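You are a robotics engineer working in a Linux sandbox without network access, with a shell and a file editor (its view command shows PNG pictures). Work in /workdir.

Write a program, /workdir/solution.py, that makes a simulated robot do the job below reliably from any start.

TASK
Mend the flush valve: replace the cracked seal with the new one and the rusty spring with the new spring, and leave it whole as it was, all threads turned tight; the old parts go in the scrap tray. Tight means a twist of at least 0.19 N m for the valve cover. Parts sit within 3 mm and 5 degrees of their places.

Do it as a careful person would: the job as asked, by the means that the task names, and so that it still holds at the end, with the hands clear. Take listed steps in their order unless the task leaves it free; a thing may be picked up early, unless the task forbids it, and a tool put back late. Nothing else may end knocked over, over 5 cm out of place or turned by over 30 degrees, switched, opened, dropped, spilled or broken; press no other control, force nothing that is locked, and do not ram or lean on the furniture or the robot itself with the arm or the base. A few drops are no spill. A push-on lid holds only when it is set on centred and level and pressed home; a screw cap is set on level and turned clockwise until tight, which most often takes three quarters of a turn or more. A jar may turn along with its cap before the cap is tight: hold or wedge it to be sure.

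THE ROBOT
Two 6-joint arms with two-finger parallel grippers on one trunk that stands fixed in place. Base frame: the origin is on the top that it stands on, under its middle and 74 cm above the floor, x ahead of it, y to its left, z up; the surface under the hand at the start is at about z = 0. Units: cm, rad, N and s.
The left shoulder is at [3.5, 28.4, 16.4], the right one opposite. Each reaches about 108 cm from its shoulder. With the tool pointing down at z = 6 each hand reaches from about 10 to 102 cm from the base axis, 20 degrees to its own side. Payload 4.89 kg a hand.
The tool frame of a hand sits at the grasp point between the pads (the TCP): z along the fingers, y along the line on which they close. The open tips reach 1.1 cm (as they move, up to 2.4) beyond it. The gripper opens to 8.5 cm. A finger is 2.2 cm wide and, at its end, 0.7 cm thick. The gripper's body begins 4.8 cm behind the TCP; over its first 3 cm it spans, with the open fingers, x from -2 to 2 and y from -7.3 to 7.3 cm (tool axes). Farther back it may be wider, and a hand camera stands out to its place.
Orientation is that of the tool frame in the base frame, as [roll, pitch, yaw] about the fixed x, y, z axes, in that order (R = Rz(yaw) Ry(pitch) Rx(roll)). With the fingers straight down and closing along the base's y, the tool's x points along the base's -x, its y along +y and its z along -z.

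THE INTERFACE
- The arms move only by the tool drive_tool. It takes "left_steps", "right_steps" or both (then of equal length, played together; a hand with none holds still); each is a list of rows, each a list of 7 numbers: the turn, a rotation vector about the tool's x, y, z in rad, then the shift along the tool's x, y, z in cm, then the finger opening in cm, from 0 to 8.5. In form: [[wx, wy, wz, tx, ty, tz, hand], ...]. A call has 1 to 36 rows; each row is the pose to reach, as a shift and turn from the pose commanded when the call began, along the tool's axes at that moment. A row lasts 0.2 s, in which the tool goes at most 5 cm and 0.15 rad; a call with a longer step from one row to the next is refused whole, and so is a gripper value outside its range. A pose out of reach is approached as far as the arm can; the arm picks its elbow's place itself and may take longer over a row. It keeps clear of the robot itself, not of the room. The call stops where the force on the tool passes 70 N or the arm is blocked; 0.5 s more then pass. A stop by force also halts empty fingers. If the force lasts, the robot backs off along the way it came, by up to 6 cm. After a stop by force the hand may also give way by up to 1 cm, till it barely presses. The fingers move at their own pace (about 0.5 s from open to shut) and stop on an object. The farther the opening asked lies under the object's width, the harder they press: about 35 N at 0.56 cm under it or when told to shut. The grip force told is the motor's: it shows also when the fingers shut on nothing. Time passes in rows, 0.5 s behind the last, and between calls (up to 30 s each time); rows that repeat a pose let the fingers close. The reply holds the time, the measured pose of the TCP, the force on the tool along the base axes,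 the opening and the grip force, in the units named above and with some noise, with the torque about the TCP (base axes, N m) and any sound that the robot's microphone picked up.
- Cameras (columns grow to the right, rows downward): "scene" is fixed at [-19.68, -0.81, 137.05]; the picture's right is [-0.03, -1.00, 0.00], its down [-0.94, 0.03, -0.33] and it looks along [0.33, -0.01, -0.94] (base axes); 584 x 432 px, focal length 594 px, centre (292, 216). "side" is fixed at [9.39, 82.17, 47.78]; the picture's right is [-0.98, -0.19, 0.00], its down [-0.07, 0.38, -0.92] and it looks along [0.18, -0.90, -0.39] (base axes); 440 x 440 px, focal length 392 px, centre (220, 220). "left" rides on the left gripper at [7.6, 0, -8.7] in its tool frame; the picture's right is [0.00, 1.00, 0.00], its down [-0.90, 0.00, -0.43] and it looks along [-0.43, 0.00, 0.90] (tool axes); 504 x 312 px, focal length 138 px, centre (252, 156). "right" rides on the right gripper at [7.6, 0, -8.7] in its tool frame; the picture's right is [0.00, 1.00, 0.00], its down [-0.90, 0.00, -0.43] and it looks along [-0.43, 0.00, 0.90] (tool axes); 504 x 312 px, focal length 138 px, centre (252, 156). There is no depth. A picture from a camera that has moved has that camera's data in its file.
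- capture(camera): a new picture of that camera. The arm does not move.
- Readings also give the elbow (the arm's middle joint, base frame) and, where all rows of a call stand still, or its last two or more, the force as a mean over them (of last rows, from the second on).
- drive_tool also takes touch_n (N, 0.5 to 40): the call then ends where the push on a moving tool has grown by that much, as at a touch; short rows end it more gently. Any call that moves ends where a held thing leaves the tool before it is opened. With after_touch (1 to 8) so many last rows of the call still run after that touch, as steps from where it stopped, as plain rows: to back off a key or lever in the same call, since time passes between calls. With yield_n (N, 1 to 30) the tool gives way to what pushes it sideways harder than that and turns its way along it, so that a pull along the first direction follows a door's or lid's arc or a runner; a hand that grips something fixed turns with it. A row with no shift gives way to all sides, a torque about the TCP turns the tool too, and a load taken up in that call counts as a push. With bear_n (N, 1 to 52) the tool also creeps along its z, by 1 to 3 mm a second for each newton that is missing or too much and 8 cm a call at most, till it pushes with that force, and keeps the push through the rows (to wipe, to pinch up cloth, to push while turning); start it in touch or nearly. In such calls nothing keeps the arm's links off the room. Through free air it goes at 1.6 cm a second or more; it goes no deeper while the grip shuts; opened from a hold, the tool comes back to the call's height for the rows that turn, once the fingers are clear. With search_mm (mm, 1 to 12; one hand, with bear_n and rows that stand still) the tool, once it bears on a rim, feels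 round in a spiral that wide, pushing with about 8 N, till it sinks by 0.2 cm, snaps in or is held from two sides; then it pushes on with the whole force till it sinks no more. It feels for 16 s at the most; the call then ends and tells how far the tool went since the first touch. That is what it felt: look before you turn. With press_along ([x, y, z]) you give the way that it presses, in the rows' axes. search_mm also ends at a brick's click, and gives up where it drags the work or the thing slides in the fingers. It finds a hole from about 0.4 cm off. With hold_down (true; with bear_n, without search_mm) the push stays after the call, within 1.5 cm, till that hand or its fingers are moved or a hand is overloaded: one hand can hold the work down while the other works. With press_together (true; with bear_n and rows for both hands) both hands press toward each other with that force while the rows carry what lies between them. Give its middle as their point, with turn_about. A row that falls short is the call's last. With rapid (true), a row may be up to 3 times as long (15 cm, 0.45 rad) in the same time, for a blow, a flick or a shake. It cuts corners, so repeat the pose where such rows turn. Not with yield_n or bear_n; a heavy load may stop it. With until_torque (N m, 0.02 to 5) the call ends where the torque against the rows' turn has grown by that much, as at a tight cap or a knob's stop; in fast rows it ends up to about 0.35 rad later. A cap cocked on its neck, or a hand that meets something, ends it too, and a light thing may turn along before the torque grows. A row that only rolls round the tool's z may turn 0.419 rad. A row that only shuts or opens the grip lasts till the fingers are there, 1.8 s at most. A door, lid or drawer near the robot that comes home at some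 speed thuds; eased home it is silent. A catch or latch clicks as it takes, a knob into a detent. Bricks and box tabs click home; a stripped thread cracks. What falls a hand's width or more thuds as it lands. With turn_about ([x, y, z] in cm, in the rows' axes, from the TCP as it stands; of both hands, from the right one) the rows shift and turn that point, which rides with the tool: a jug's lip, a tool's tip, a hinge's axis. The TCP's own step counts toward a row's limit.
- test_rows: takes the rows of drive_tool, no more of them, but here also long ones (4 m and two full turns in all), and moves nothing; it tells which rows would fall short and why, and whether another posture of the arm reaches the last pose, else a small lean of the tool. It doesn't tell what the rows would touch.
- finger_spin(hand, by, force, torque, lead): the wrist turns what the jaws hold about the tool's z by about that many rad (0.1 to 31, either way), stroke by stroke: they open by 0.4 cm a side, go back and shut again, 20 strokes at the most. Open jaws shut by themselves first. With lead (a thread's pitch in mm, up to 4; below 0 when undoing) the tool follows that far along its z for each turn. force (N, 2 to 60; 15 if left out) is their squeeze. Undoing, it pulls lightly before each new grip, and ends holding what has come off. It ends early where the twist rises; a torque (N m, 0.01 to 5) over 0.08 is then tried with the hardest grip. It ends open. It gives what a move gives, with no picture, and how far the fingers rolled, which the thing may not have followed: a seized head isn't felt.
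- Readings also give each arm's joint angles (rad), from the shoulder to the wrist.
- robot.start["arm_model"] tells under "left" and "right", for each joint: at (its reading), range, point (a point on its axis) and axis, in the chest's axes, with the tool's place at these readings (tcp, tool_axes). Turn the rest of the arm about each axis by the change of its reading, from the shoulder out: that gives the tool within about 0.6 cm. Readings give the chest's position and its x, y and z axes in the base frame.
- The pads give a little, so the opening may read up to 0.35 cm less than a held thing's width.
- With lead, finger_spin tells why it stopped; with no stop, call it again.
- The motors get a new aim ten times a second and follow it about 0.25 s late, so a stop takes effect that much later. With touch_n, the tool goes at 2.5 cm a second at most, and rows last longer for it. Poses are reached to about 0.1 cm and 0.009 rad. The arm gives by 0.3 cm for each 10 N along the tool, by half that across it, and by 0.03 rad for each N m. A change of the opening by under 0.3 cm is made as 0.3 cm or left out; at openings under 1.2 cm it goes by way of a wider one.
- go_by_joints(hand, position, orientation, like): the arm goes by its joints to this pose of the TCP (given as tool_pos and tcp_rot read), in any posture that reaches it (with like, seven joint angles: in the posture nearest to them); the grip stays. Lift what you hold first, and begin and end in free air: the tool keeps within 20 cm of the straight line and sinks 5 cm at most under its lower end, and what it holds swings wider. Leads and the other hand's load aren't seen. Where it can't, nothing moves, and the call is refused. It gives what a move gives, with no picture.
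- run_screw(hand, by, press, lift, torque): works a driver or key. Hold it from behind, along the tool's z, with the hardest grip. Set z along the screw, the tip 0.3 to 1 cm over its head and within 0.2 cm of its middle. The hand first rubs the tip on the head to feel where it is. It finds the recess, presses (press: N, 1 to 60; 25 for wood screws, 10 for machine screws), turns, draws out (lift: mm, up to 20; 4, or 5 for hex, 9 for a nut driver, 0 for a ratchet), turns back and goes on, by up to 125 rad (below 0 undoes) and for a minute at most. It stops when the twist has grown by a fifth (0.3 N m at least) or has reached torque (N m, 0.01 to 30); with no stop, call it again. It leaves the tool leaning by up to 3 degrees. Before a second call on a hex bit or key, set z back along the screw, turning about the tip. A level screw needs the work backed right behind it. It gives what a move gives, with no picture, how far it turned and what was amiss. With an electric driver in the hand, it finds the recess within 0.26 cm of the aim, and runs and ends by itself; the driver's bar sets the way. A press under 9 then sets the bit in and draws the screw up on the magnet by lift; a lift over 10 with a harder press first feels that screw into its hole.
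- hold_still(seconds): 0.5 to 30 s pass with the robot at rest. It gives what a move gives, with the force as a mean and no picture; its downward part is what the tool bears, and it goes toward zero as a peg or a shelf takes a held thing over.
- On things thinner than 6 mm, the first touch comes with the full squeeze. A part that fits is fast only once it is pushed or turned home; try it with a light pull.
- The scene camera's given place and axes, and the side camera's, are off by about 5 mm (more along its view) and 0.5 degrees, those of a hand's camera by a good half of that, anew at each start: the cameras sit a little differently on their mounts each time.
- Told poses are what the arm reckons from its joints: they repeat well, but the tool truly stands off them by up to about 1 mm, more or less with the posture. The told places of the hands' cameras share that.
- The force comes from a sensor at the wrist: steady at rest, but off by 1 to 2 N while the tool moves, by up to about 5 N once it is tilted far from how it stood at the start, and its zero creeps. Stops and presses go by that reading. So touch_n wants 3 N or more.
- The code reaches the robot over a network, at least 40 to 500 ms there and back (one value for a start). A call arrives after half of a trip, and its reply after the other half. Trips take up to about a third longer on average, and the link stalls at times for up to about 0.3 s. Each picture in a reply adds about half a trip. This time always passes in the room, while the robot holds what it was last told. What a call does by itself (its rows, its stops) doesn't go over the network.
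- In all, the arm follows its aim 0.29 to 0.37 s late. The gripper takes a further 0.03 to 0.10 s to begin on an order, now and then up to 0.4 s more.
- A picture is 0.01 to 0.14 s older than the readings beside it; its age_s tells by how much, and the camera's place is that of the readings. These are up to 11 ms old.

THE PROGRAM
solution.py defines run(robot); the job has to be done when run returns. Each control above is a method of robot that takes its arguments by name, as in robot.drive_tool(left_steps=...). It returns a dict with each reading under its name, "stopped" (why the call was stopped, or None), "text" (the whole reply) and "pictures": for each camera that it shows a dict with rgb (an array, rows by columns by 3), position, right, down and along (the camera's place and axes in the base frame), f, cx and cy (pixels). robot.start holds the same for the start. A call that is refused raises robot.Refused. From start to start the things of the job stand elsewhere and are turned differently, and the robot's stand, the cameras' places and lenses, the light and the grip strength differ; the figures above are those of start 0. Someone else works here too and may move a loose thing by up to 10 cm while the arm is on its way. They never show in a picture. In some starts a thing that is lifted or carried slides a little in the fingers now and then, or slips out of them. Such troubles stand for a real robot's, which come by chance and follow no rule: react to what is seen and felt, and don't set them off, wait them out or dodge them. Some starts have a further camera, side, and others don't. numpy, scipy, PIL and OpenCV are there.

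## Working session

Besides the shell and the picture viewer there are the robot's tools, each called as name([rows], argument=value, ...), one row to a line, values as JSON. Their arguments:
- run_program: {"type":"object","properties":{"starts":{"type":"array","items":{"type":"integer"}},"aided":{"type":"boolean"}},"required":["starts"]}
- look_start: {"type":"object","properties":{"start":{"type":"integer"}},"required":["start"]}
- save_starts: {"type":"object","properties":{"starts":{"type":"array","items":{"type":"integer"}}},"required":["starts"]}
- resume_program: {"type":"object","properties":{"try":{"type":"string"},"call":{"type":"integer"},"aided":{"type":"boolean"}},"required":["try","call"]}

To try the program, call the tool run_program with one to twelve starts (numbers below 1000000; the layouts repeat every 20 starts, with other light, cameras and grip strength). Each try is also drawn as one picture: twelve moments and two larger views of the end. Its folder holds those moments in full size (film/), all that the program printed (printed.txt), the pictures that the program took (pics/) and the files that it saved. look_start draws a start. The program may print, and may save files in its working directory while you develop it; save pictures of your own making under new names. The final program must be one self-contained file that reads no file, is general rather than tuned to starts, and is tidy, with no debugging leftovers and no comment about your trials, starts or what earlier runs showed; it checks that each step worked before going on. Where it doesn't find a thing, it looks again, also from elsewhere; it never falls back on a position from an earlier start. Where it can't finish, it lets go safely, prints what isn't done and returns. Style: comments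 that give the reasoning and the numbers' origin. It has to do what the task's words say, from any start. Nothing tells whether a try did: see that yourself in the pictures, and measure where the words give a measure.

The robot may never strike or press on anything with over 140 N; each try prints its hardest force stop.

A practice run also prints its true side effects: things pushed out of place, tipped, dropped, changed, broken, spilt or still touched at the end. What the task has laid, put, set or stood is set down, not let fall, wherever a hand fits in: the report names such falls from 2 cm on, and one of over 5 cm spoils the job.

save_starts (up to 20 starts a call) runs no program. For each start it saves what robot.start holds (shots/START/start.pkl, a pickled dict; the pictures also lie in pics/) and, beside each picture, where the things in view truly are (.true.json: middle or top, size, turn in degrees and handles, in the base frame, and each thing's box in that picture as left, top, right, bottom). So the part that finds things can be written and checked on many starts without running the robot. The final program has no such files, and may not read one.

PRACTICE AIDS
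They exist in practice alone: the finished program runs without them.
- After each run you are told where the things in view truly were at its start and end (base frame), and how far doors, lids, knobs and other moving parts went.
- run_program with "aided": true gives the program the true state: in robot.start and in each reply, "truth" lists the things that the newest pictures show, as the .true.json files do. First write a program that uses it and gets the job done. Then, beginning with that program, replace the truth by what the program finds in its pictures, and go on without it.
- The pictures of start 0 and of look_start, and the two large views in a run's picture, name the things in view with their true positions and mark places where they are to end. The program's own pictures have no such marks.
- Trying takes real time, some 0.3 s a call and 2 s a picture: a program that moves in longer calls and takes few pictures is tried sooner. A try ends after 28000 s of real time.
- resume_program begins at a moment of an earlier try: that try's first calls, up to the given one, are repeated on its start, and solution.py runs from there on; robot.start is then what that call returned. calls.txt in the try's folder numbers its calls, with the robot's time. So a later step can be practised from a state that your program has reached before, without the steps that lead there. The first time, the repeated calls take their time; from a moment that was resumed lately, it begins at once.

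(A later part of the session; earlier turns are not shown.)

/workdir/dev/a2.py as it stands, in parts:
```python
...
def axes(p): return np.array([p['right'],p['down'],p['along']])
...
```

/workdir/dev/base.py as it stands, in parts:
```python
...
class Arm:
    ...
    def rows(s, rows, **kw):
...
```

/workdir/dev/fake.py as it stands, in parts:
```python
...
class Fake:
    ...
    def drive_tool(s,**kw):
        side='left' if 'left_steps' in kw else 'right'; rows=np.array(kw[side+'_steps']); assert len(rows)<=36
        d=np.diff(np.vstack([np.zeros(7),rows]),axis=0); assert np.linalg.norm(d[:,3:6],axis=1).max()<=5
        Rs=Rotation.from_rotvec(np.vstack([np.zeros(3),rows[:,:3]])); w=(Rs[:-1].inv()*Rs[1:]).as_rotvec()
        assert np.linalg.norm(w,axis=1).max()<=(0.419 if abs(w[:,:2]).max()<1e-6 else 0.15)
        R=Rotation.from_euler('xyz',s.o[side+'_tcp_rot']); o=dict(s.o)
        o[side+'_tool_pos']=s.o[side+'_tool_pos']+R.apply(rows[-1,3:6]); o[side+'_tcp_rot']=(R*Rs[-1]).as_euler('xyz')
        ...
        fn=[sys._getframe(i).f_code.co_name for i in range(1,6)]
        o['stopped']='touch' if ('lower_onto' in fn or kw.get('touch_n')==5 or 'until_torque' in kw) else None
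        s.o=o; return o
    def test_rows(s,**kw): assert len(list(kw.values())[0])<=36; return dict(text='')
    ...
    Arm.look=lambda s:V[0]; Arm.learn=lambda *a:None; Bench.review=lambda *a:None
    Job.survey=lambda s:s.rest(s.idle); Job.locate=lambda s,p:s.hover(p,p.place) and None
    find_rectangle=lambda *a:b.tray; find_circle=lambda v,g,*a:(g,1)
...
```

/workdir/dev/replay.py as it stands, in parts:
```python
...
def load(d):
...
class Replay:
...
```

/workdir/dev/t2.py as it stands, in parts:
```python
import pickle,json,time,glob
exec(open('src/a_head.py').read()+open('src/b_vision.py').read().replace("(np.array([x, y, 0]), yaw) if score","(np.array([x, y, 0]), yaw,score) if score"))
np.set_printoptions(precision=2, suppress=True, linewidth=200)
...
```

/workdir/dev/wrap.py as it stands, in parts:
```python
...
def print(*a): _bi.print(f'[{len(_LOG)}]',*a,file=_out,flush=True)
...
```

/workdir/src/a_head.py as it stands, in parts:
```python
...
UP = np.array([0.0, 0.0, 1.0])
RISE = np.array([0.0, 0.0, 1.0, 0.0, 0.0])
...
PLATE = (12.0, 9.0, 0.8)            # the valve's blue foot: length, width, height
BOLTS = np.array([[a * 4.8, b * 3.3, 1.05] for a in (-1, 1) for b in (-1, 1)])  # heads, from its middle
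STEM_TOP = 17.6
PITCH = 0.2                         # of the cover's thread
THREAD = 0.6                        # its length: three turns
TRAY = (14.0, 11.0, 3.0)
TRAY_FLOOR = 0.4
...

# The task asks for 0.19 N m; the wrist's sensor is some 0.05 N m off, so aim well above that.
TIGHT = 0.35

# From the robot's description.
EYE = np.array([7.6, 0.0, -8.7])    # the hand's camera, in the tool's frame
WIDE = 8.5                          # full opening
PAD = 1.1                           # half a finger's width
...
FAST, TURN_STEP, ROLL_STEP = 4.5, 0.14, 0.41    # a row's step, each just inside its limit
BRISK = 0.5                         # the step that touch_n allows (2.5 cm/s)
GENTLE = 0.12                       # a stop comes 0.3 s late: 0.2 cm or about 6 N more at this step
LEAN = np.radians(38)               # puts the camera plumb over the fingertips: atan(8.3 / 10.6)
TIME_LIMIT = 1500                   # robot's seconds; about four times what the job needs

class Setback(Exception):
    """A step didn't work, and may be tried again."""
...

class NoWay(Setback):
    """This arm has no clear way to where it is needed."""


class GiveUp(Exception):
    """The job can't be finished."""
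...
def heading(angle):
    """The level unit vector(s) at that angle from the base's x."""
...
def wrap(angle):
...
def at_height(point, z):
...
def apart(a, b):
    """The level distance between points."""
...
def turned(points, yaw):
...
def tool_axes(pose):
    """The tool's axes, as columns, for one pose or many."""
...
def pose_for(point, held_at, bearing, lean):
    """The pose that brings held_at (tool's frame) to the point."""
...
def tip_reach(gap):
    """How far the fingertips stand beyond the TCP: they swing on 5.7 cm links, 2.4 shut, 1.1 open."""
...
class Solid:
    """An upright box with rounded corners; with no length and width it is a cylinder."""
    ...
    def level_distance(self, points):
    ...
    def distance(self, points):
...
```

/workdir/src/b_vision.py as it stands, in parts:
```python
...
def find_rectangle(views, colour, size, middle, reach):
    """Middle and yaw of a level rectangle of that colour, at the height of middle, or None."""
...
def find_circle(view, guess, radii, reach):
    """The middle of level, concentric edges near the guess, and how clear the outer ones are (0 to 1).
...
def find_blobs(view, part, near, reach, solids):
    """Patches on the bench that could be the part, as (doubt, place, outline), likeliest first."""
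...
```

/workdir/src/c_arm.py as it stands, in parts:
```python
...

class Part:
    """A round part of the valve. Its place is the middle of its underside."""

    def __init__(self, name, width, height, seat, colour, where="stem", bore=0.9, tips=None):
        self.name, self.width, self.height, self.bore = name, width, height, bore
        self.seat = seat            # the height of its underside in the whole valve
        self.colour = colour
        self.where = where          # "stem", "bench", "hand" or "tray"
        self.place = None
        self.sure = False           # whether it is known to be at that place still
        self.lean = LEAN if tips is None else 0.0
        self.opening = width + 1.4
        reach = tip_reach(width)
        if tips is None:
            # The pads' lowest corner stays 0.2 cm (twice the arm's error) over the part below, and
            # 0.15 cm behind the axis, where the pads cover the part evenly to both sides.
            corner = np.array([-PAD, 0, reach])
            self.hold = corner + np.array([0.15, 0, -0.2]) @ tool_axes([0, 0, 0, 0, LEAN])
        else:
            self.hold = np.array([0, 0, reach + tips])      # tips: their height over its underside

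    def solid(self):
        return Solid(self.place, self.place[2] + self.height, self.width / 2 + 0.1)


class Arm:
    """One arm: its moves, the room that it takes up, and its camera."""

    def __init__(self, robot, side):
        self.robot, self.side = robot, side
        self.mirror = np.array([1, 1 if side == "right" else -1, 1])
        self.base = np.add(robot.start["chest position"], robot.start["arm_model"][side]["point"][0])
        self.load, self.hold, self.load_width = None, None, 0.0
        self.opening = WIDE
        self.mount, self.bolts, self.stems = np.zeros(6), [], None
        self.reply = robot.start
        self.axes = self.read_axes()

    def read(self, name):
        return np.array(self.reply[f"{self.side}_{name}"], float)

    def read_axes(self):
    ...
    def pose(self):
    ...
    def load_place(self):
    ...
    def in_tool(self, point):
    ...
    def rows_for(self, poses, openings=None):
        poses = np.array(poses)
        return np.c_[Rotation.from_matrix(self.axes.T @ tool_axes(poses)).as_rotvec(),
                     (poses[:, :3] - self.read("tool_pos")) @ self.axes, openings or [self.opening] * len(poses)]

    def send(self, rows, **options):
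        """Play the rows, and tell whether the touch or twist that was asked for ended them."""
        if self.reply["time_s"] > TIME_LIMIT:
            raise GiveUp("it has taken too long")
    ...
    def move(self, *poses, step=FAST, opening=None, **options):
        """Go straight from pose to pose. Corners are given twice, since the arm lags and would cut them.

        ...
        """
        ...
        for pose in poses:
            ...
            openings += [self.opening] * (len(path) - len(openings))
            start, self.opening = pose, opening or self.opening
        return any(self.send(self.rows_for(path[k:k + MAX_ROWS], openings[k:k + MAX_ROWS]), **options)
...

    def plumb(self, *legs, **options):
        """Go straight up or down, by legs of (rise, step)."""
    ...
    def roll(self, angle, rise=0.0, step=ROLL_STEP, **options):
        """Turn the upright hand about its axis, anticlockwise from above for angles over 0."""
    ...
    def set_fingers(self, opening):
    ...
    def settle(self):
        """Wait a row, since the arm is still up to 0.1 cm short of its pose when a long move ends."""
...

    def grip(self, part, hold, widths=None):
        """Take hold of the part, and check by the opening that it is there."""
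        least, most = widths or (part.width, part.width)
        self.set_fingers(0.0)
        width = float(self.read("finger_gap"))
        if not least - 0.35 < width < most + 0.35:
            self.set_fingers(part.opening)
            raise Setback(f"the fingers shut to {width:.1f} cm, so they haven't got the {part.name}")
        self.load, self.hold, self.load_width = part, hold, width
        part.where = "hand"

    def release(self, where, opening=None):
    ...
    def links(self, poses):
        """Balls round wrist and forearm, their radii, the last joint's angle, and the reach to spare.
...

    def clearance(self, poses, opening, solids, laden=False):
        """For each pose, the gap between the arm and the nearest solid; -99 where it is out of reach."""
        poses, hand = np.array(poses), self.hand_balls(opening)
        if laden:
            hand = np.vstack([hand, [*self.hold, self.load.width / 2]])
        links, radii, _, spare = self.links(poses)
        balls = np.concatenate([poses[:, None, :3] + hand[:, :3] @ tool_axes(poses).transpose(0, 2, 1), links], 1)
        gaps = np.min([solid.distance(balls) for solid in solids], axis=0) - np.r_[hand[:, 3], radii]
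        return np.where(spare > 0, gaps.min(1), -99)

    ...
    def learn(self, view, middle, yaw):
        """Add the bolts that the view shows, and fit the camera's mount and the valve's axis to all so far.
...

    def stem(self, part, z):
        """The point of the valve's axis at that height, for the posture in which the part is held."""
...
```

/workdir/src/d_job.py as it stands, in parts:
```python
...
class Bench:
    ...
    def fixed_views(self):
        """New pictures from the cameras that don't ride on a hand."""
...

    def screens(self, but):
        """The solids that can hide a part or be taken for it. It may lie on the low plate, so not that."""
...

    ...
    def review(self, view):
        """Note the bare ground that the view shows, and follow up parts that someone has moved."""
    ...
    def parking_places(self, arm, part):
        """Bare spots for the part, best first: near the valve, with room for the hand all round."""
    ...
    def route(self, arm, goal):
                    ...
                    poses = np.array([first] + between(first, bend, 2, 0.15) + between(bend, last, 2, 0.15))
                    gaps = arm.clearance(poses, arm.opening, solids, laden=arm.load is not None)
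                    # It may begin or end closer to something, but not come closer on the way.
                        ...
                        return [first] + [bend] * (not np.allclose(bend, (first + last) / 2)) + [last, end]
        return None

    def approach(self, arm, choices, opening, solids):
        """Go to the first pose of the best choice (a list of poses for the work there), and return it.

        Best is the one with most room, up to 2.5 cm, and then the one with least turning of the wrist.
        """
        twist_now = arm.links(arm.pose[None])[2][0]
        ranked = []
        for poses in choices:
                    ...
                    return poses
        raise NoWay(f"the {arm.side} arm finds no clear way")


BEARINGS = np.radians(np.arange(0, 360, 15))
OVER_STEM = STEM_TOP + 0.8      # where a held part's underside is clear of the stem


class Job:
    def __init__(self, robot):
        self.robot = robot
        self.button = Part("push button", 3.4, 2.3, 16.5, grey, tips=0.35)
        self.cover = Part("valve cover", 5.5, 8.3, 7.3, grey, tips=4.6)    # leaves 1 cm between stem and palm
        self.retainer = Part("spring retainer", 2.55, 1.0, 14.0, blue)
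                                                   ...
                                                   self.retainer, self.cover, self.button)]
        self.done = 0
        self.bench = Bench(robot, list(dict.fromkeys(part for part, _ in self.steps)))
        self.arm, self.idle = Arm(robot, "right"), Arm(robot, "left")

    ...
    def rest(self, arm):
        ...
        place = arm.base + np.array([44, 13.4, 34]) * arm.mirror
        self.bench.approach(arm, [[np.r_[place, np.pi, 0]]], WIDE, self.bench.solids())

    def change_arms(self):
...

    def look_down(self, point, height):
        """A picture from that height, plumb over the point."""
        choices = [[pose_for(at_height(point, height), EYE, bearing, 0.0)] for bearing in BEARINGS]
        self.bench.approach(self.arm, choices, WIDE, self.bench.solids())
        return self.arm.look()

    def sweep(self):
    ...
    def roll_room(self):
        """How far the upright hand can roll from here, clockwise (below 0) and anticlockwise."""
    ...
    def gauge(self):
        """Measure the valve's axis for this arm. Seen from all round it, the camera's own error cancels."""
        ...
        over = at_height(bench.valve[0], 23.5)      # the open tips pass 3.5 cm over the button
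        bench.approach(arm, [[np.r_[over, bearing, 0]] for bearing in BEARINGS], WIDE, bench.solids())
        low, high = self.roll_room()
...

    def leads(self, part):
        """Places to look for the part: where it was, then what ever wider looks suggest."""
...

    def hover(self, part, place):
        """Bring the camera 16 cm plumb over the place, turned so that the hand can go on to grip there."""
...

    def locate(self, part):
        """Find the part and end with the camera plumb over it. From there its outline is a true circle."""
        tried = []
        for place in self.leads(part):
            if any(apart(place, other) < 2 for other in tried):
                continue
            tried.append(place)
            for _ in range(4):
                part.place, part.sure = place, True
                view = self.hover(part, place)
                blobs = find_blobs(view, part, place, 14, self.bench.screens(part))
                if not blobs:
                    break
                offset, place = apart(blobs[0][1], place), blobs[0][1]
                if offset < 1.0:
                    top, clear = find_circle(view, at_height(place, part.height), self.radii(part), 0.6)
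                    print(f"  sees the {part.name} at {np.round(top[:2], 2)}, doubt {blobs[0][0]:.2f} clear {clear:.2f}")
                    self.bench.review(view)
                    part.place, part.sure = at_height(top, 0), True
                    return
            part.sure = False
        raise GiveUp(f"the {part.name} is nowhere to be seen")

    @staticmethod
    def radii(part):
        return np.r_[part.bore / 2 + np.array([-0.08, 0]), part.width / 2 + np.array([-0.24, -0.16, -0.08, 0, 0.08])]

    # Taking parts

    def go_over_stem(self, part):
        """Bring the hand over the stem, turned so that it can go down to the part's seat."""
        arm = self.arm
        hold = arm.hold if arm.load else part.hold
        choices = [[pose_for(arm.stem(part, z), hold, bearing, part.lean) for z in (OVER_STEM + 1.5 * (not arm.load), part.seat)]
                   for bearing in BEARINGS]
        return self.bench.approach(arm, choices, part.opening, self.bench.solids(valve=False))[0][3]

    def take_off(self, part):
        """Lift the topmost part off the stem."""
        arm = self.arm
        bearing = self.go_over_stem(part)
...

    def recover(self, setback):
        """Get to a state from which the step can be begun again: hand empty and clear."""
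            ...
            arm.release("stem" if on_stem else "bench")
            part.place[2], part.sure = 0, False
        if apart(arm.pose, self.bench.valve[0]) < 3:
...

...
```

```bash
cd /workdir; python3 - <<'E'
import pickle
s,L=pickle.load(open('runs/013_start2/log.pkl','rb'))
for e in L[218:]: print(e['n'],e['st'],{k:v for k,v in e['o'].items() if 'short' in k or 'reach' in k})
print([e['o']['left_joint angles'] for e in L[200:] if e['n']=='drive_tool'][-1])
s,L=pickle.load(open('runs/013_start3/log.pkl','rb'))
for k in (160,163,187,190): print([t for t in L[k-1]['o']['truth'] if t['name']=='cracked seal'])
import collections,glob,re
c=collections.Counter()
for d in glob.glob('runs/013*'):
    s,L=pickle.load(open(d+'/log.pkl','rb'))
    for e in L:
        for k,v in e['o'].items():
            if 'short' in k: c[(e['st'][-3],e['st'][-2],re.sub(r'[\d.]+','#',v)[-150:].split(': ')[-1].split(';')[0])]+=1
for k,v in c.items(): print(v,k)
E
```

```text
capture ['transfer', 'gauge', 'look'] {}
drive_tool ['transfer', 'recover', 'plumb'] {}
test_rows ['transfer', 'recover', 'change_arms', 'rest', 'approach', 'reaches'] {'left hand would fall short': 'row 7, 8, 9, 10, 11, 12 (row 7: joint 6 at its end (1 is at the shoulder); short by 4.8 cm and 3.124 rad; another posture of the arm reaches the last pose)'}
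[1.033, 0.25, 0.0, 1.576, 1.824, 1.567, -2.368]
[{'name': 'cracked seal', 'centre': [14.0, -24.0, 0.5], 'size': [4.0, 3.8, 1.0], 'yaw': -128.0, 'tilt': 0, 'foot_top_z': [0.0, 1.0]}]
[{'name': 'cracked seal', 'centre': [29.8, 23.8, 12.1], 'size': [4.0, 3.8, 1.0], 'yaw': -99.0, 'tilt': 3, 'foot_top_z': [11.4, 12.7]}]
[{'name': 'cracked seal', 'centre': [22.8, 18.7, 2.9], 'size': [4.0, 3.8, 1.0], 'yaw': -54.0, 'tilt': 0, 'foot_top_z': [2.4, 3.4]}]
[{'name': 'cracked seal', 'centre': [14.0, -24.0, 3.1], 'size': [4.0, 3.8, 1.0], 'yaw': -129.0, 'tilt': 2, 'foot_top_z': [2.5, 3.7]}]
26 ('unscrew', 'roll_room', 'joint # at its end (# is at the shoulder)')
14 ('find_tray', 'approach', 'the arm would meet the other arm')
3 ('gauge', 'roll_room', 'joint # at its end (# is at the shoulder)')
2 ('find_tray', 'approach', 'er arm')
4 ('park', 'approach', 'joint # at its end (# is at the shoulder)')
2 ('park', 'approach', 'r arm')
2 ('park', 'approach', 'er arm')
49 ('park', 'approach', 'the arm would meet the other arm')
4 ('hover', 'approach', 'er arm')
1 ('hover', 'approach', 'r arm')
1 ('hover', 'approach', 'her arm')
5 ('hover', 'approach', 'the arm would meet the other arm')
2 ('go_over_stem', 'approach', 'her arm')
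4 ('go_over_stem', 'approach', 'the arm would meet the other arm')
1 ('find_tray', 'approach', 'r arm')
1 ('rest', 'approach', 'joint # at its end (# is at the shoulder)')
2 ('find_tray', 'approach', 'her arm')
```

```bash
cd /workdir; cat > /tmp/t.py <<'E'
exec(open('dev/replay.py').read().split("if __name__")[0])
for d,ks in (('013_start2',list(range(30,45))+list(range(203,220))),('013_start1',range(30,45))):
    r=Replay(d); A={s:Arm(r,s) for s in('left','right')}
    for k in ks:
        e=r.L[k]; sd='left' if 'left_steps' in e['kw'] else 'right'
        if e['n']=='test_rows': print('  test',np.array(e['kw'][sd+'_steps'])[:,2],[v[:90] for x,v in e['o'].items() if 'short' in x])
        if e['n']!='drive_tool' or 'set_fingers' in e['st']: continue
        a=A[sd]; a.reply=e['o']; a.axes=a.read_axes()
        print(k+1,sd,a.pose,a.links(a.pose[None])[2],a.read('joint angles'),[v for x,v in e['o'].items() if 'allow' in x])
print(r.start['arm_model']['left']['range'],r.start['arm_model']['right']['range'])
E
python3 /tmp/t.py | cut -c1-170
```

```text
31 right [ 24.33 -15.02  26.4    1.84  -0.  ] [1.86] [ 0.55 -0.47  0.    2.13  1.67  1.57  1.86] [[1.047, -4.887]]
32 right [ 24.34 -14.93  13.89   1.84  -0.  ] [1.86] [ 0.56 -0.36  0.    2.41  2.05  1.57  1.86] [[1.047, -4.887]]
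  test [0.5 1. ] []
  test [-0.53 -1.07 -1.6  -2.13 -2.67  3.08  2.55  2.02  1.48] ['row 6, 7, 8, 9 (row 6: joint 6 at its end (1 is at the shoulder); short by 0.2 cm and 1.86']
  test [-0.55 -1.1  -1.65 -2.2  -2.75  2.98  2.43  1.88] ['row 6, 7, 8 (row 6: joint 6 at its end (1 is at the shoulder); short by 0.2 cm and 1.78 ra']
  test [-0.57 -1.14 -1.71 -2.29 -2.86  2.85  2.28] ['row 6, 7 (row 6: joint 6 at its end (1 is at the shoulder); short by 0.2 cm and 1.641 rad;']
  test [-0.51 -1.03 -1.54 -2.06 -2.57 -3.09  2.68] ['row 7 (row 7: joint 6 at its end (1 is at the shoulder); short by 0.1 cm and 1.466 rad; an']
  test [-0.53 -1.07 -1.6  -2.13 -2.67  3.08] ['row 6 (row 6: joint 6 at its end (1 is at the shoulder); short by 0.2 cm and 1.868 rad; an']
  test [-0.56 -1.12 -1.68 -2.24 -2.8 ] []
40 right [ 24.35 -14.93  13.89   0.83  -0.  ] [2.86] [ 0.55 -0.36  0.    2.41  2.05  1.57  2.86] [[0.175, -5.76]]
42 right [ 24.29 -15.04  14.02  -1.65   0.  ] [-0.94] [ 0.55 -0.36  0.    2.41  2.04  1.57 -0.94] [[3.84, -2.094]]
44 right [ 24.34 -14.94  14.     0.83   0.  ] [2.86] [ 0.55 -0.36  0.    2.41  2.05  1.57  2.86] [[0.175, -5.76]]
  test [0.   0.52 1.05 1.05 1.05 1.05 1.05 1.05] []
205 left [ 24.35 -15.    23.5    2.09   0.  ] [-0.01] [ 1.03  0.25  0.    1.58  1.82  1.57 -0.01] [[2.967, -2.967]]
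  test [0.58 1.16 1.74 2.32 2.9 ] []
  test [-0.58 -1.16 -1.74 -2.32 -2.9 ] []
208 left [ 24.34 -15.02  23.5   -1.83  -0.  ] [2.34] [1.03 0.25 0.   1.57 1.82 1.57 2.34] [[5.411, -0.698]]
211 left [ 24.33 -15.02  23.48   2.88  -0.  ] [0.77] [1.03 0.25 0.   1.58 1.83 1.57 0.77] [[3.84, -2.269]]
214 left [ 24.34 -15.02  23.47   1.31  -0.  ] [-0.8] [ 1.03  0.25  0.    1.58  1.83  1.57 -0.8 ] [[2.269, -3.84]]
217 left [ 24.34 -15.02  23.53  -0.26  -0.  ] [-2.37] [ 1.03  0.25  0.    1.58  1.82  1.57 -2.37] [[0.698, -5.411]]
220 left [ 24.34 -15.02  23.53  -0.26  -0.  ] [-2.37] [ 1.03  0.25  0.    1.58  1.82  1.57 -2.37] [[0.698, -5.411]]
31 right [24.25 -5.02 13.9   2.09  0.  ] [1.83] [ 0.78 -0.1   0.    2.23  2.12  1.57  1.83] [[1.222, -4.887]]
  test [0.55 1.1 ] []
  test [-0.59 -1.17 -1.76 -2.35 -2.94  2.76  2.17  1.58] ['row 6, 7, 8 (row 6: joint 6 at its end (1 is at the shoulder); short by 0.2 cm and 1.518 r']
  test [-0.54 -1.07 -1.61 -2.15 -2.69  3.06  2.52  1.98] ['row 6, 7, 8 (row 6: joint 6 at its end (1 is at the shoulder); short by 0.1 cm and 1.815 r']
  test [-0.56 -1.11 -1.67 -2.23 -2.79  2.94  2.38] ['row 6, 7 (row 6: joint 6 at its end (1 is at the shoulder); short by 0.1 cm and 1.71 rad; ']
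  test [-0.58 -1.17 -1.75 -2.33 -2.92  2.78] ['row 6 (row 6: joint 6 at its end (1 is at the shoulder); short by 0.2 cm and 1.536 rad; an']
  test [-0.52 -1.03 -1.55 -2.07 -2.58 -3.1 ] []
38 right [24.25 -5.03 13.9   0.99 -0.  ] [2.93] [ 0.78 -0.1   0.    2.23  2.12  1.57  2.93] [[0.0, -5.934]]
40 right [24.25 -4.93 14.05 -1.09  0.  ] [-1.27] [ 0.78 -0.1   0.    2.22  2.12  1.57 -1.27] [[4.189, -1.745]]
42 right [24.26 -4.94 14.01  0.99 -0.  ] [2.93] [ 0.78 -0.1   0.    2.22  2.12  1.57  2.93] [[0.0, -5.934]]
44 right [24.31 -5.01 14.15 -1.09 -0.  ] [-1.28] [ 0.78 -0.1   0.    2.22  2.11  1.57 -1.27] [[4.189, -1.745]]
[[-2.96706, 2.96706], [-1.65806, 1.95477], [0.0, 0.0], [0.03491, 2.86234], [-1.15192, 4.76475], [-2.96706, 2.96706], [-3.05433, 3.05433]] [[-2.96706, 2.96706], [-1.65806,
```

```bash
cd /workdir; python3 - <<'E'
p='src/c_arm.py'; s=open(p).read()
a=s.index("class Part:"); b=s.index("class Arm:")
s=s[:a]+'''class Part:
    """A round part of the valve. Its place is the middle of whatever side it rests on."""

    def __init__(self, name, width, height, seat, colour, where="stem", bore=0.9, lean=LEAN):
        self.name, self.width, self.height, self.bore = name, width, height, bore
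        self.seat = seat            # the height of its underside in the whole valve
        self.colour = colour
        self.lean = lean            # of the hand that takes it off the stem or puts it on
        self.opening = width + 1.4
        self.where = where          # "stem", "bench", "hand" or "tray"
        self.place = None
        self.sure = False           # whether it is known to be at that place still
        self.upright = True         # false from a fall on, till it is seen the right way up
        self.lying = None           # the heading of its axis while it is on its side

    @property
    def profile(self):
        """Its length and height as it rests."""
        return (self.width, self.height) if self.lying is None else (self.height, self.width)

    @property
    def radii(self):
        """Of the edges that it shows from above: its bore and its rim, which may be rounded."""
        return np.r_[self.bore / 2 + np.array([-0.08, 0]), self.width / 2 + np.linspace(-0.24, 0.08, 5)]

    def hold(self, lean):
        """Where its place is to be in the tool's frame.

        The pads' lowest corner stays 0.2 cm (twice the arm's error) over what is below, and at most
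        a pad's length (3.7 cm) under its top. Its axis halves the pads 0.6 cm up, at a ring's middle.
        """
        ahead = (min(0.6 / max(np.tan(lean), 0.1), 2 * PAD * np.cos(lean)) - 0.6 * np.tan(lean)) / 2
        corner = np.array([-PAD, 0, tip_reach(self.width)])
        return corner + np.array([ahead, 0, -max(0.2, self.profile[1] - 3.7)]) @ tool_axes([0, 0, 0, 0, lean])

    def solid(self):
        across = self.width if self.lying is None else np.hypot(self.width, self.height)
        return Solid(self.place, self.place[2] + self.profile[1], across / 2 + 0.1)


'''+s[b:]
s=s.replace('''        poses = np.array(poses)
        return np.c_[Rotation.from_matrix(self.axes.T @ tool_axes(poses)).as_rotvec(),
                     (poses[:, :3] - self.read("tool_pos")) @ self.axes, openings or [self.opening] * len(poses)]
''','''        poses = np.array(poses)
        turns = Rotation.from_matrix(self.axes.T @ tool_axes(poses)).as_rotvec()
        for before, turn in zip(turns, turns[1:]):
            if np.linalg.norm(turn - before) > np.pi:       # past half a turn the vector must not flip
                turn *= 1 - 2 * np.pi / np.linalg.norm(turn)
        return np.c_[turns, (poses[:, :3] - self.read("tool_pos")) @ self.axes, openings or [self.opening] * len(poses)]
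''')
s=s.replace('''    def clearance(self, poses, opening, solids, laden=False):
        """For each pose, the gap between the arm and the nearest solid; -99 where it is out of reach."""''','''    def clearance(self, poses, opening, solids):
        """For each pose, the gap between arm or load and the nearest solid; -99 where the pose can't be had."""''')
s=s.replace("        if laden:\n","        if self.load:\n")
s=s.replace('''        gaps = np.min([solid.distance(balls) for solid in solids], axis=0) - np.r_[hand[:, 3], radii]
        return np.where(spare > 0, gaps.min(1), -99)''','''        radii = np.r_[hand[:, 3], radii]
        gaps = np.min([solid.distance(balls) for solid in solids], axis=0) - radii
        # Only the fingers may come close to the bench itself.
        aloft = (balls[..., 2] - radii > 0.5) | (np.r_[hand[:, 2], np.full(links.shape[1], -99)] > -6)
        return np.where((spare > 0) & aloft.all(1), gaps.min(1), -99)''')
s=s.replace('''    def grip(self, part, hold, widths=None):
        """Take hold of the part, and check by the opening that it is there."""
        least, most = widths or (part.width, part.width)
        self.set_fingers(0.0)
        width = float(self.read("finger_gap"))
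        if not least - 0.35 < width < most + 0.35:
            self.set_fingers(part.opening)
            raise Setback(f"the fingers shut to {width:.1f} cm, so they haven't got the {part.name}")
        self.load, self.hold, self.load_width = part, hold, width
''','''    def grip(self, part, place):
        """Take hold of the part at that place, and check by the opening that it is there."""
        hold = self.in_tool(place) * [1, 0, 1]      # the fingers draw it to their middle
        self.set_fingers(0.0)
        width = float(self.read("finger_gap"))
        if abs(width - part.width) > 0.35:
            self.set_fingers(part.opening)
            raise Missed(f"the fingers shut to {width:.1f} cm, so they haven't got the {part.name}")
        self.load, self.hold, self.load_width = part, hold, width
''')
s=s.replace('''        self.mount, self.bolts, self.stems = np.zeros(6), [], None
''','''        self.mount, self.bolts, self.stems = np.zeros(6), [], None
        self.tips = {}      # where the stem's tip was seen to be, by the leaning hand's bearing
''')
a=s.index("    def stem(self")
s=s[:a]+'''    def tips_at(self, bearing):
        return self.tips.setdefault(int(np.argmin(np.abs(wrap(BEARINGS - bearing)))), [])

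    def stem(self, part, z, bearing=None):
        """The point of the valve's axis at that height, for the posture in which the part is held.

        Best is the tip itself, seen from the very pose in which a ring is later seen in the hand:
        then the errors of arm and camera are the same in both, and cancel.
        """
        tips = self.tips_at(self.pose[3] if bearing is None else bearing)
        return at_height(np.median(tips, axis=0) if tips and part.lean else self.stems[int(part.lean > 0)], z)

'''
open(p,'w').write(s)

p='src/a_head.py'; s=open(p).read()
s=s.replace('''class NoWay(''','''class Missed(Setback):
    """The part wasn't between the fingers when they shut."""


class NoWay(''')
s=s.replace("STEM_TOP = 17.6\n","STEM_TOP = 17.5\nOVER_STEM = STEM_TOP + 1.6          # clear of it, even for a part that has slid down in the fingers\n")
s=s.replace("TIME_LIMIT = 1500 ","BEARINGS = np.radians(np.arange(0, 360, 15))\nTIME_LIMIT = 1500 ")
s=s.replace("BEARINGS = np.radians(np.arange(0, 360, 15))\n","TIP_FROM, TIP_TO = np.radians([55, -35])    # a quarter turn in which wrist and camera both clear the bench\nBEARINGS = np.radians(np.arange(0, 360, 15))\n")
s=s.replace('''# The task asks for 0.19 N m; the wrist's sensor is some 0.05 N m off, so aim well above that.
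TIGHT = 0.35
''','''# The task asks for 0.19 N m. The thread's friction and the sensor's noise are each about 0.05 N m.
TIGHT = 0.19 + 0.05 + 0.05
''')
open(p,'w').write(s)

p='src/d_job.py'; s=open(p).read()
s=s.replace("gaps = arm.clearance(poses, arm.opening, solids, laden=arm.load is not None)","gaps = arm.clearance(poses, arm.opening, solids)")
s=s.replace('''BEARINGS = np.radians(np.arange(0, 360, 15))
OVER_STEM = STEM_TOP + 0.8      # where a held part's underside is clear of the stem


''','')
s=s.replace("grey, tips=0.35)","grey, lean=0.0)").replace("grey, tips=4.6)    # leaves 1 cm between stem and palm","grey, lean=0.0)")
s=s.replace("        self.done = 0\n","        self.done = 0\n        self.undone = 0.0       # how far the cover has risen on its thread\n")
s=s.replace('''    def screens(self''','''    def floor(self, place):
        """The height of what a part rests on at that place."""
        for (middle, yaw), size, height in ((self.valve, PLATE, PLATE[2]), (self.tray, TRAY, TRAY_FLOOR)):
            if Solid(middle, 0, size=size, yaw=yaw).level_distance(place) < 0:
                return height
        return 0.0

    def screens(self''')
s=s.replace('''    def look_down(self, point, height):
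        """A picture from that height, plumb over the point."""
        choices = [[pose_for(at_height(point, height), EYE, bearing, 0.0)] for bearing in BEARINGS]
        self.bench.approach(self.arm, choices, WIDE, self.bench.solids())
        return self.arm.look()
''','''    def look_down(self, point, height, lean=0.0):
        """A picture from plumb over the point, at that height or, where there is no room, higher."""
        for rise, lean in ((0, lean), (8, LEAN), (12, 0.0)):
            choices = [[pose_for(at_height(point, height + rise), EYE, bearing, lean)] for bearing in BEARINGS]
            if self.bench.approach(self.arm, choices, WIDE, self.bench.solids()):
                return self.arm.look()
        raise NoWay(f"the {self.arm.side} arm can't look where it should")
''')
s=s.replace('''        raise NoWay(f"the {arm.side} arm finds no clear way")
''','''        return None

    def go(self, arm, choices, opening, solids):
        """The same where there is nothing else to try."""
        poses = self.approach(arm, choices, opening, solids)
        if poses is None:
            raise NoWay(f"the {arm.side} arm finds no clear way")
        return poses
''')
s=s.replace('(a list of poses for the work there), and return it.','(a list of poses for the work there); return it, or None.')
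s=s.replace("self.bench.approach(arm, [[np.r_[place, np.pi, 0]]]","self.bench.go(arm, [[np.r_[place, np.pi, 0]]]").replace("bench.approach(arm, [[np.r_[over, bearing, 0]]","bench.go(arm, [[np.r_[over, bearing, 0]]")
a=s.index("    def hover(self")
s=s[:a]+'''    def locate(self, part):
        """Find the part, looking from so high that the hand is clear of it however it lies."""
        tried, beyond_reach = [], None
        for place in self.leads(part):
            if any(apart(place, other) < 2 for other in tried):
                continue
            tried.append(place)
            for _ in range(3):
                try:
                    view = self.look_down(place, 25, part.lean)
                except NoWay as no_way:
                    beyond_reach = no_way
                    break
                self.bench.review(view)
                blobs = find_blobs(view, part, place, 14, self.bench.screens(part))
                if not blobs:
                    break
                offset, place = apart(blobs[0][1], place), blobs[0][1]
                if offset < 1.5:
                    part.place, part.sure = at_height(place, self.bench.floor(place)), True
                    self.examine(part, view)
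                    return
            part.sure = False
        raise beyond_reach or Setback(f"the {part.name} is nowhere to be seen")

    def examine(self, part, view):
        """Measure the part in a picture from plumb above, where an upright one shows true circles."""
        blobs = find_blobs(view, part, part.place, 8, self.bench.screens(part))
        if not blobs or apart(blobs[0][1], part.place) > 1.5:
            raise Setback(f"the {part.name} isn't where it was")
        place = at_height(blobs[0][1], part.place[2])
        top, clear = find_circle(view, place + part.height * UP, part.radii, 0.7)
        print(f"  sees the {part.name} at {np.round(top[:2], 2)}, doubt {blobs[0][0]:.2f} clear {clear:.2f}")
        part.place = top - part.height * UP if part.lying is None else place

    # Taking parts

    def go_over_stem(self, part):
        """Bring the hand over the stem, turned so that it can go down to the part's seat."""
        arm, solids = self.arm, self.bench.solids(valve=False)
        hold, high = (arm.hold, OVER_STEM) if arm.load else (part.hold(part.lean), OVER_STEM + 1.2 * (not part.lean))
        choices = [[pose_for(arm.stem(part, z, bearing), hold, bearing, part.lean) for z in (high, min(part.seat, 8.5))]
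                   for bearing in BEARINGS]
        known = [poses for poses in choices if part.lean and arm.tips_at(poses[0][3])]
        if not self.bench.approach(arm, known, part.opening, solids):
            self.bench.go(arm, choices, part.opening, solids)

    def grip_on_stem(self, part):
        """Take hold of the topmost part on its seat."""
        arm = self.arm
        self.go_over_stem(part)
        view = arm.look()
        arm.learn(view, *self.bench.valve)
        self.bench.review(view)
        if part in (self.retainer, self.strainer, self.piston):     # on these the dark tip stands out
            tip, clear = find_circle(view, at_height(arm.stems[1], STEM_TOP), [0.3, 0.35, 0.4], 0.35)
            print(f"  tip {np.round(tip[:2], 2)} bolts {np.round(arm.stems[1][:2], 2)} clear {clear:.2f}")
            if clear > 0.4:
                arm.tips_at(arm.pose[3]).append(tip)
        seat = arm.stem(part, part.seat + min(self.undone, THREAD) * (part is self.cover))
        if arm.move(pose_for(seat, part.hold(part.lean), arm.pose[3], part.lean), step=BRISK, touch_n=6):
            raise Setback(f"the hand met something on its way down to the {part.name}")
        arm.grip(part, seat)

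    def take_off(self, part):
        """Lift the topmost part off the stem."""
        arm = self.arm
        self.grip_on_stem(part)
        if part is self.cover:
            self.unscrew()
        if part is self.button:
            arm.plumb((1.2, 0.3))       # a push fit: the arm's give makes this up to 40 N
        if arm.plumb((OVER_STEM - arm.load_place()[2], BRISK), touch_n=15):
            raise Setback(f"the {part.name} sticks on the stem")

    def regrip_cover(self, angle):
        """Let go of the cover, roll the hand by that angle, and grip it again at the proper height."""
        arm, cover = self.arm, self.cover
        place = arm.stem(cover, cover.seat + np.clip(self.undone, 0, THREAD))
        arm.release("stem")
        arm.roll(angle, place[2] + cover.hold(0.0)[2] - arm.pose[2])
        arm.grip(cover, place)

    def unscrew(self):
        """Undo the cover stroke by stroke, rising with its thread, till a light pull lifts it."""
        arm = self.arm
        back, ahead = self.roll_room()
        stroke = ahead - back
        for _ in range(12):
            if self.undone > THREAD:
                level = arm.pose[2]
                if not arm.plumb((0.8, 0.2), touch_n=8):        # its weight is 2.4 N
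                    return
                arm.plumb((level - arm.pose[2], BRISK))
            self.regrip_cover(back)
            arm.roll(stroke, np.clip(THREAD - self.undone, 0, PITCH * stroke / (2 * np.pi)))
            self.undone += PITCH * stroke / (2 * np.pi)
            back = -stroke
        raise Setback("the valve cover doesn't come off")

    def pick_up(self, part):
        """Take the part from where it was found; with its own lean if there is room. Returns the lean."""
        arm, bench = self.arm, self.bench
        bearings = BEARINGS if part.lying is None else (part.lying, part.lying + np.pi)
        for lean in dict.fromkeys([part.lean * part.upright, 0.0, LEAN / 2, LEAN, TIP_FROM]):
            hold, choices = part.hold(lean), []
            for bearing in bearings:
                low = pose_for(part.place, hold, bearing, lean)
                # A last, close look, with the fingertips 2.5 cm or more over its top.
                look = pose_for(part.place + (part.profile[1] + 16) * UP, EYE, bearing, lean)
                choices.append([look, np.r_[low[:2], look[2:]], low])
            if bench.approach(arm, choices, part.opening, bench.solids(part)):
                break
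        else:
            raise NoWay(f"the {arm.side} hand has no room to grip the {part.name}")
        self.examine(part, arm.look())
        low = pose_for(part.place, hold, arm.pose[3], lean)
        arm.move(np.r_[low[:2], arm.pose[2], low[3:]], low + (min(part.profile[1], 3.7) + 0.8) * RISE)
        if arm.move(low, step=0.35, touch_n=4):
            raise Setback(f"the hand met something on its way down to the {part.name}")
        arm.grip(part, part.place)
        return lean

    def fetch(self, part):
        """End with the part upright in the hand, held as the stem needs it. Out of a corner it is moved first."""
        for _ in range(8):
            self.locate(part)
            lean = self.pick_up(part)
            if part.upright and lean == part.lean and part.place[2] < PLATE[2]:
                return
            self.park(then_tip=not part.upright)
        raise Setback(f"the {part.name} can't be stood upright")

    # Putting parts down

    def lower_onto(self, floor):
        """Lower the held part till it rests, and check that it does so at about the floor's height."""
        arm, part = self.arm, self.arm.load
        if not arm.plumb((floor + 0.8 - arm.load_place()[2], BRISK), (-1.4, GENTLE), touch_n=3.5):
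            raise Setback(f"the {part.name} found nothing to rest on")
        print(f"  rests at {arm.load_place()[2] - floor:.2f}")
        # It may have slid down in the fingers, but not by more than they held of it.
        if arm.load_place()[2] > floor + min(0.8 * part.profile[1], 2):
            raise Setback(f"something is in the way under the {part.name}")

    def park(self, then_tip=False):
        """Set the held part on a bare spot of the bench, if asked with room to tip it over there."""
        arm, part = self.arm, self.arm.load
        for place in self.bench.parking_places(arm, part):
            choices = [[pose_for(place + z * UP, arm.hold, bearing, arm.pose[4]) for z in (3, 0)] for bearing in BEARINGS]
            if then_tip:
                choices = [poses + self.tipping(part, place, poses[0][3]) for poses in choices]
            if self.bench.approach(arm, choices, part.opening, self.bench.solids()):
                self.lower_onto(0)
                arm.release("bench")
                part.place[2], part.lying = 0, None if part.lying is None else arm.pose[3]
                if then_tip:
                    self.tip_over(part)
                return
        raise NoWay(f"there is no room for the {part.name}")

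    @staticmethod
    def tipping(part, place, bearing):
        """Poses that give the part a quarter turn: over it, gripping it, lifted, turned, and set down.

        It is held as deep as lets the pads' one corner clear the bench before, and the other after.
        """
        (length, height), tip = part.profile, tip_reach(part.width)
        down, ahead = (-tool_axes([0, 0, 0, 0, lean])[2] for lean in (TIP_FROM, TIP_TO))
        middle = (down * (down @ [-PAD, 0, tip] - min(height / 2 - 0.2, 1.4))
                  + ahead * (ahead @ [PAD, 0, tip] - min(length / 2 - 0.1, 1.4)))
        high = np.hypot(length, height) / 2 + 1.2
        stages = [(height + 2, TIP_FROM), (height / 2, TIP_FROM), (high, TIP_FROM), (high, TIP_TO), (length / 2, TIP_TO)]
        return [pose_for(place + z * UP, middle, bearing, lean) for z, lean in stages]

    def tip_over(self, part):
        """Give the part that was just set down a quarter turn about the line on which the fingers close."""
        arm = self.arm
        over, low, lifted, tipped, rested = self.tipping(part, part.place, arm.pose[3])
        arm.move(arm.pose + 2 * RISE, over)
        arm.move(low, step=0.35, touch_n=4)
        arm.grip(part, part.place)
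        arm.move(lifted, tipped, step=1.5)
        arm.hold = (part.place - rested[:3]) @ tool_axes(rested)
        part.lying = rested[3] if part.lying is None else None
        self.lower_onto(0)
        arm.release("bench")
        part.place[2] = 0

    def find_tray(self):
        """Look at the tray again on the way to it, since it is loose and may have been moved."""
        arm, bench = self.arm, self.bench
        # From 10 cm short of it, so that the fingers don't hide it.
        choices = [[pose_for(at_height(bench.tray[0] - 10 * heading(bearing), 26), EYE, bearing, arm.pose[4])]
                   for bearing in BEARINGS]
        bench.go(arm, choices, arm.opening, bench.solids())
        view = arm.look()
        tray = find_rectangle([view], orange, TRAY, at_height(bench.tray[0], 0.8 * TRAY[2]), 24)
        tray = tray or find_rectangle([view] + bench.fixed_views(), orange, TRAY, [30, 0, TRAY[2] / 2], 55)
        if tray is None:
            raise Setback("the scrap tray can't be seen")
        for part in bench.parts:
            if part.where == "tray":
                part.place = tray[0] + turned(part.place - bench.tray[0], wrap(2 * (tray[1] - bench.tray[1])) / 2)
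        bench.tray = tray
        return view

    def scrap(self):
        """Set the held part down in the tray, where the fingers have most room to open."""
        arm, part = self.arm, self.arm.load
        self.find_tray()
        middle, yaw = self.bench.tray
        opening = arm.load_width + 1.0
        # The small spring goes toward one end, which leaves the rest to the seal.
        shifts = (-3.6, 3.6) if part is self.old_spring else (-3, -2, -1, 1, 2, 3)
        choices = [[pose_for(at_height(middle + shift * heading(yaw), z), arm.hold, yaw + bearing, arm.pose[4])
                    for z in (TRAY[2] + 1, TRAY_FLOOR)] for shift in shifts for bearing in BEARINGS]
        self.bench.go(arm, choices, opening, self.bench.solids())
        self.lower_onto(TRAY_FLOOR)
        arm.release("tray", opening)

    # Building up

    def thread_on(self, meets, rests):
        """Lead the held part over the stem's tip and down; its underside's heights then are given."""
        arm, part = self.arm, self.arm.load
        slid = min(0.8 * part.height, 0.5 * (meets - rests))
        for attempt in range(5):
            # The bore has only 0.1 cm of play. Where it lands on the tip, the hand feels round for the way in.
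            aim = arm.stem(part, meets + 0.6) + 0.2 * (attempt > 1) * heading(2.1 * attempt)
            touched = arm.move(pose_for(aim, arm.hold, arm.pose[3], part.lean), step=BRISK, touch_n=6)
            if touched or arm.plumb((-1.3, 0.15), touch_n=6):
                if arm.load_place()[2] > rests + slid:
                    print("  feels")
                    arm.send([[0] * 6 + [arm.opening]] * 2, bear_n=7, search_mm=5, press_along=(-UP @ arm.axes).tolist())
            for _ in range(2):      # a first stop may come from rubbing on the stem
                depth = arm.load_place()[2] - rests
                if depth > 0.25:
                    touched = arm.plumb((min(0.6 - depth, 0), BRISK), (-min(depth, 0.6) - 0.6, GENTLE), touch_n=7)
            print(f"  on the stem at {arm.load_place()[2] - rests:.2f} {touched}")
            if arm.load_place()[2] < rests + slid:
                return
            if arm.plumb((max(meets + 0.6 - arm.load_place()[2], 0.6), BRISK), touch_n=15):
                break
        raise Setback(f"the {part.name} doesn't go down the stem")

    def fit_ring(self):
        """See how the held ring sits in the fingers, and lead it to its seat."""
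        arm, part = self.arm, self.arm.load
        view = arm.look()
        arm.learn(view, *self.bench.valve)
        top = arm.load_place() + part.height * UP
        seen, clear = find_circle(view, top, part.radii, 0.7)
        print(f"  in the hand {np.round(turned(seen - top, -arm.pose[3])[:2], 2)} clear {clear:.2f}")
        if clear > 0.3:
            arm.hold = arm.in_tool(seen - part.height * UP)
        self.thread_on(STEM_TOP, part.seat)
        arm.release("stem")

    def fit_cover(self):
        """Set the cover on its thread, run it down clockwise, and tighten it by the measured twist."""
        arm, cover = self.arm, self.cover
        arm.settle()
        self.thread_on(STEM_TOP - cover.height + 0.6, cover.seat + THREAD)     # its roof is 0.6 cm thick
        self.undone = THREAD
        ahead, back = self.roll_room()
        stroke = back - ahead
        for _ in range(12):
            self.regrip_cover(back)
            before = arm.links(arm.pose[None])[2][0]
            snug = arm.roll(-stroke, step=0.3, bear_n=4, until_torque=0.15)
            back = arm.links(arm.pose[None])[2][0] - before
            self.undone -= PITCH * back / (2 * np.pi)
            if snug:
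                break
        print(f"  snug with {self.undone:.2f} to go")
        self.regrip_cover(back)
        arm.release("stem")
        idle = arm.read("torque")[2]
        arm.grip(cover, arm.stem(cover, cover.seat))
        # The twist rises over the last half radian, to 0.4 N m where the cover bottoms.
        twists = [0.0]
        while len(twists) < 20 and twists[-1] < 0.42:
            arm.roll(-0.06)
            twists.append(arm.read("torque")[2] - idle)
        print(f"  twists {np.round(twists, 2)}")
        arm.release("stem")
        if max(twists) < TIGHT:
            raise Setback("the valve cover doesn't get tight")

    def fit_button(self):
        """Set the button on the stem's tip, press it home with the fingertips, and try it with a light pull."""
        arm, button = self.arm, self.button
        arm.settle()
        self.thread_on(STEM_TOP, button.seat + 0.1)
        holding = arm.pose
        holding[2] = button.seat + button.hold(0.0)[2]
        over = holding + (button.seat + button.height + tip_reach(0) + 0.6 - holding[2]) * RISE
        # A push fit takes up to 24 N, more than a weak grip would pass on.
        for push in (24, 32):
            arm.release("stem")
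            arm.move(over, over, opening=0.01)
            arm.settle()
            arm.plumb((-2.2, 0.2), touch_n=push)
            print(f"  pressed at {arm.pose[2] - tip_reach(0):.2f}", arm.reply.get("heard"))
            arm.move(over)
            arm.set_fingers(button.opening)
            arm.move(holding, step=BRISK, touch_n=6)
            arm.grip(button, arm.stem(button, button.seat))
            # Home, it holds 19 N; loose, it would come along with its own 0.5 N.
            if arm.plumb((0.5, 0.06), touch_n=4):
                arm.release("stem")
                return
            arm.plumb((-0.7, GENTLE), touch_n=4)
        raise Setback("the push button doesn't snap home")

    # The whole

    def transfer(self, part, goal):
        """Bring one part to the bench, the tray or the stem, trying again after each setback."""
        for _ in range(8):
            try:
                if self.arm.stems is None:
                    self.gauge()
                if part.where == "stem":
                    self.take_off(part)
                elif goal == "stem":
                    self.fetch(part)
                else:
                    self.locate(part)
                    if goal == "bench" or part.place[2] == TRAY_FLOOR:
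                        part.where = goal
                        return
                    self.pick_up(part)
                if goal == "bench":
                    self.park()
                elif goal == "tray":
                    self.scrap()
                else:
                    self.go_over_stem(part)
                    {self.cover: self.fit_cover, self.button: self.fit_button}.get(part, self.fit_ring)()
                    self.arm.plumb((STEM_TOP + 5 - self.arm.pose[2], FAST))
                return
            except Setback as setback:
                print(f"Setback: {setback}.")
                self.recover(setback)
        raise GiveUp(f"the {part.name} can't be brought to the {goal}")

'''+s[s.index("    def recover("):]
s=s.replace("part.place[2], part.sure = 0, False","part.place[2], part.sure, part.lying = 0, False, None")
open(p,'w').write(s)
E
python3 - <<'E'
p='/workdir/dev/fake.py'; s=open(p).read()
s=s.replace("Job.locate=lambda s,p:s.hover(p,p.place) and None","Job.locate=lambda s,p:s.look_down(p.place,25,p.lean) and None; Job.examine=lambda *a:None")
s=s.replace("kw.get('touch_n')==5 or","(kw.get('touch_n')==4 and 'fit_button' in fn) or").replace("s.o=o; return o","o[side+'_torque']=[0,0,0.5*(rows[-1,6]==0)]; s.o=o; return o")
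open(p,'w').write(s)
E
python3 dev/fake.py $(seq 0 19) | cut -c1-200
```

```text
0 14 t 398 calls 168 cpu 2 [[19, -14], [40, 22], [15, 13], [29, 12], [26, -12]] []
1 14 t 400 calls 168 cpu 2 [[22, -19], [33, -27], [20, 8], [34, 7], [13, -13]] []
2 14 t 411 calls 168 cpu 3 [[18, -2], [9, -14], [33, -3], [26, -29], [34, -37]] []
3 14 t 440 calls 171 cpu 3 [[27, 2], [34, -43], [18, 3], [31, -21], [6, -14]] []
4 14 t 398 calls 168 cpu 2 [[15, -14], [37, -17], [15, 13], [29, 12], [35, -3]] []
5 14 t 394 calls 168 cpu 2 [[19, -14], [34, -12], [28, 12], [36, 7], [25, -22]] []
6 14 t 404 calls 168 cpu 2 [[29, 7], [34, -26], [16, 8], [34, -13], [8, -13]] []
7 14 t 416 calls 168 cpu 2 [[18, 3], [40, 0], [27, 3], [34, -22], [11, -13]] []
8 14 t 406 calls 168 cpu 2 [[29, 12], [35, -15], [15, 13], [37, 6], [14, -15]] []
9 14 t 407 calls 168 cpu 2 [[18, -2], [38, -39], [33, -3], [11, -13], [39, -26]] []
10 10 t 346 calls 127 cpu 3 [[24, -19], [37, -21], [20, 8], [34, 7], [14, 15]] ['Setback: the right hand has no room to grip the new spring.', 'Setback: the left hand has no room to grip the new sprin
11 14 t 397 calls 168 cpu 2 [[17, 8], [41, -23], [33, 7], [14, -15], [14, 17]] []
12 14 t 404 calls 168 cpu 2 [[24, -9], [12, 19], [27, 18], [33, -10], [14, -11]] []
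13 14 t 410 calls 168 cpu 2 [[29, -22], [37, -40], [28, 2], [19, 3], [6, -14]] []
14 14 t 407 calls 168 cpu 2 [[29, -7], [27, -21], [28, 17], [19, 18], [35, 14]] []
15 14 t 435 calls 179 cpu 3 [[24, 17], [14, -15], [15, 18], [29, -4], [29, -5], [28, -15]] ['Setback: the right arm finds no clear way.']
16 14 t 408 calls 168 cpu 2 [[39, 2], [41, 16], [30, -8], [17, -7], [17, 17]] []
17 14 t 412 calls 168 cpu 2 [[14, 11], [32, -21], [33, 12], [24, 13], [13, -9]] []
18 14 t 415 calls 169 cpu 2 [[18, -2], [9, -14], [31, -28], [34, -3], [41, 6]] []
19 14 t 404 calls 168 cpu 2 [[29, -3], [28, -32], [20, -2], [36, -9], [38, 1]] []
```

```bash
cd /workdir; python3 - <<'E'
p='src/c_arm.py'; s=open(p).read()
s=s.replace("start, self.opening = pose, opening or self.opening","start, self.opening = pose, self.opening if opening is None else opening")
open(p,'w').write(s)
p='src/d_job.py'; s=open(p).read()
s=s.replace("opening=0.01","opening=0.0")
a=s.index("    def pick_up(self"); b=s.index("    def fetch(self")
s=s[:a]+'''    @staticmethod
    def gripping(part, bearing, lean):
        """Poses for a last look at the part, for the fingertips 1.5 cm over its top, and for the grip.

        The hand comes in along its fingers, the way that takes least room.
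        """
        low = pose_for(part.place, part.hold(lean), bearing, lean)
        entry = low.copy()
        entry[:3] -= tool_axes(low)[:, 2] * (min(part.profile[1], 3.7) + 1.5) / np.cos(lean)
        return [entry if lean else pose_for(part.place + (part.profile[1] + 15) * UP, EYE, bearing, 0.0), entry, low]

    def pick_up(self, part):
        """Take the part from where it was found; with its own lean if there is room. Returns the lean."""
        arm, bench = self.arm, self.bench
        bearings = BEARINGS if part.lying is None else (part.lying, part.lying + np.pi)
        for lean in dict.fromkeys([part.lean * part.upright, 0.0, LEAN / 2, LEAN, TIP_FROM]):
            choices = [self.gripping(part, bearing, lean) for bearing in bearings]
            if bench.approach(arm, choices, part.opening, bench.solids(part)):
                break
        else:
            raise NoWay(f"the {arm.side} hand has no room to grip the {part.name}")
        self.examine(part, arm.look())
        _, entry, low = self.gripping(part, arm.pose[3], lean)
        arm.move(entry, entry, step=2.5)
        if arm.move(low, step=0.4, touch_n=4):
            raise Setback(f"the hand met something on its way down to the {part.name}")
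        arm.grip(part, part.place)
        arm.move(entry, step=1.5)
        return lean

'''+s[b:]
s=s.replace('''        for _ in range(8):
            try:
                if self.arm.stems is None:''','''        far = self.bench.tray[0] if goal == "tray" else part.place if goal == "stem" else None
        # Beyond 72 cm a leaning hand has few bearings left.
        if far is not None and apart(far, self.arm.base) > 72 > apart(far, self.idle.base):
            self.change_arms()
        for _ in range(8):
            try:
                if self.arm.stems is None:''')
open(p,'w').write(s)
E
python3 dev/fake.py 0 2 10 15 12 18 | cut -c1-200;  cat src/*.py dev/wrap.py > solution.py
```

```text
0 14 t 415 calls 176 cpu 2 [[19, -14], [40, 22], [15, 13], [29, 12], [26, -12]] []
2 14 t 423 calls 175 cpu 2 [[18, -2], [9, -14], [33, -3], [26, -29], [34, -37]] []
10 14 t 411 calls 175 cpu 2 [[24, -19], [37, -21], [20, 8], [34, 7], [14, 15]] []
15 14 t 424 calls 176 cpu 2 [[24, 17], [14, -15], [15, 18], [29, -5], [28, -15]] []
12 14 t 421 calls 176 cpu 2 [[24, -9], [12, 19], [27, 18], [33, -10], [14, -11]] []
18 14 t 426 calls 176 cpu 2 [[18, -2], [9, -14], [31, -28], [34, -3], [41, 6]] []
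```

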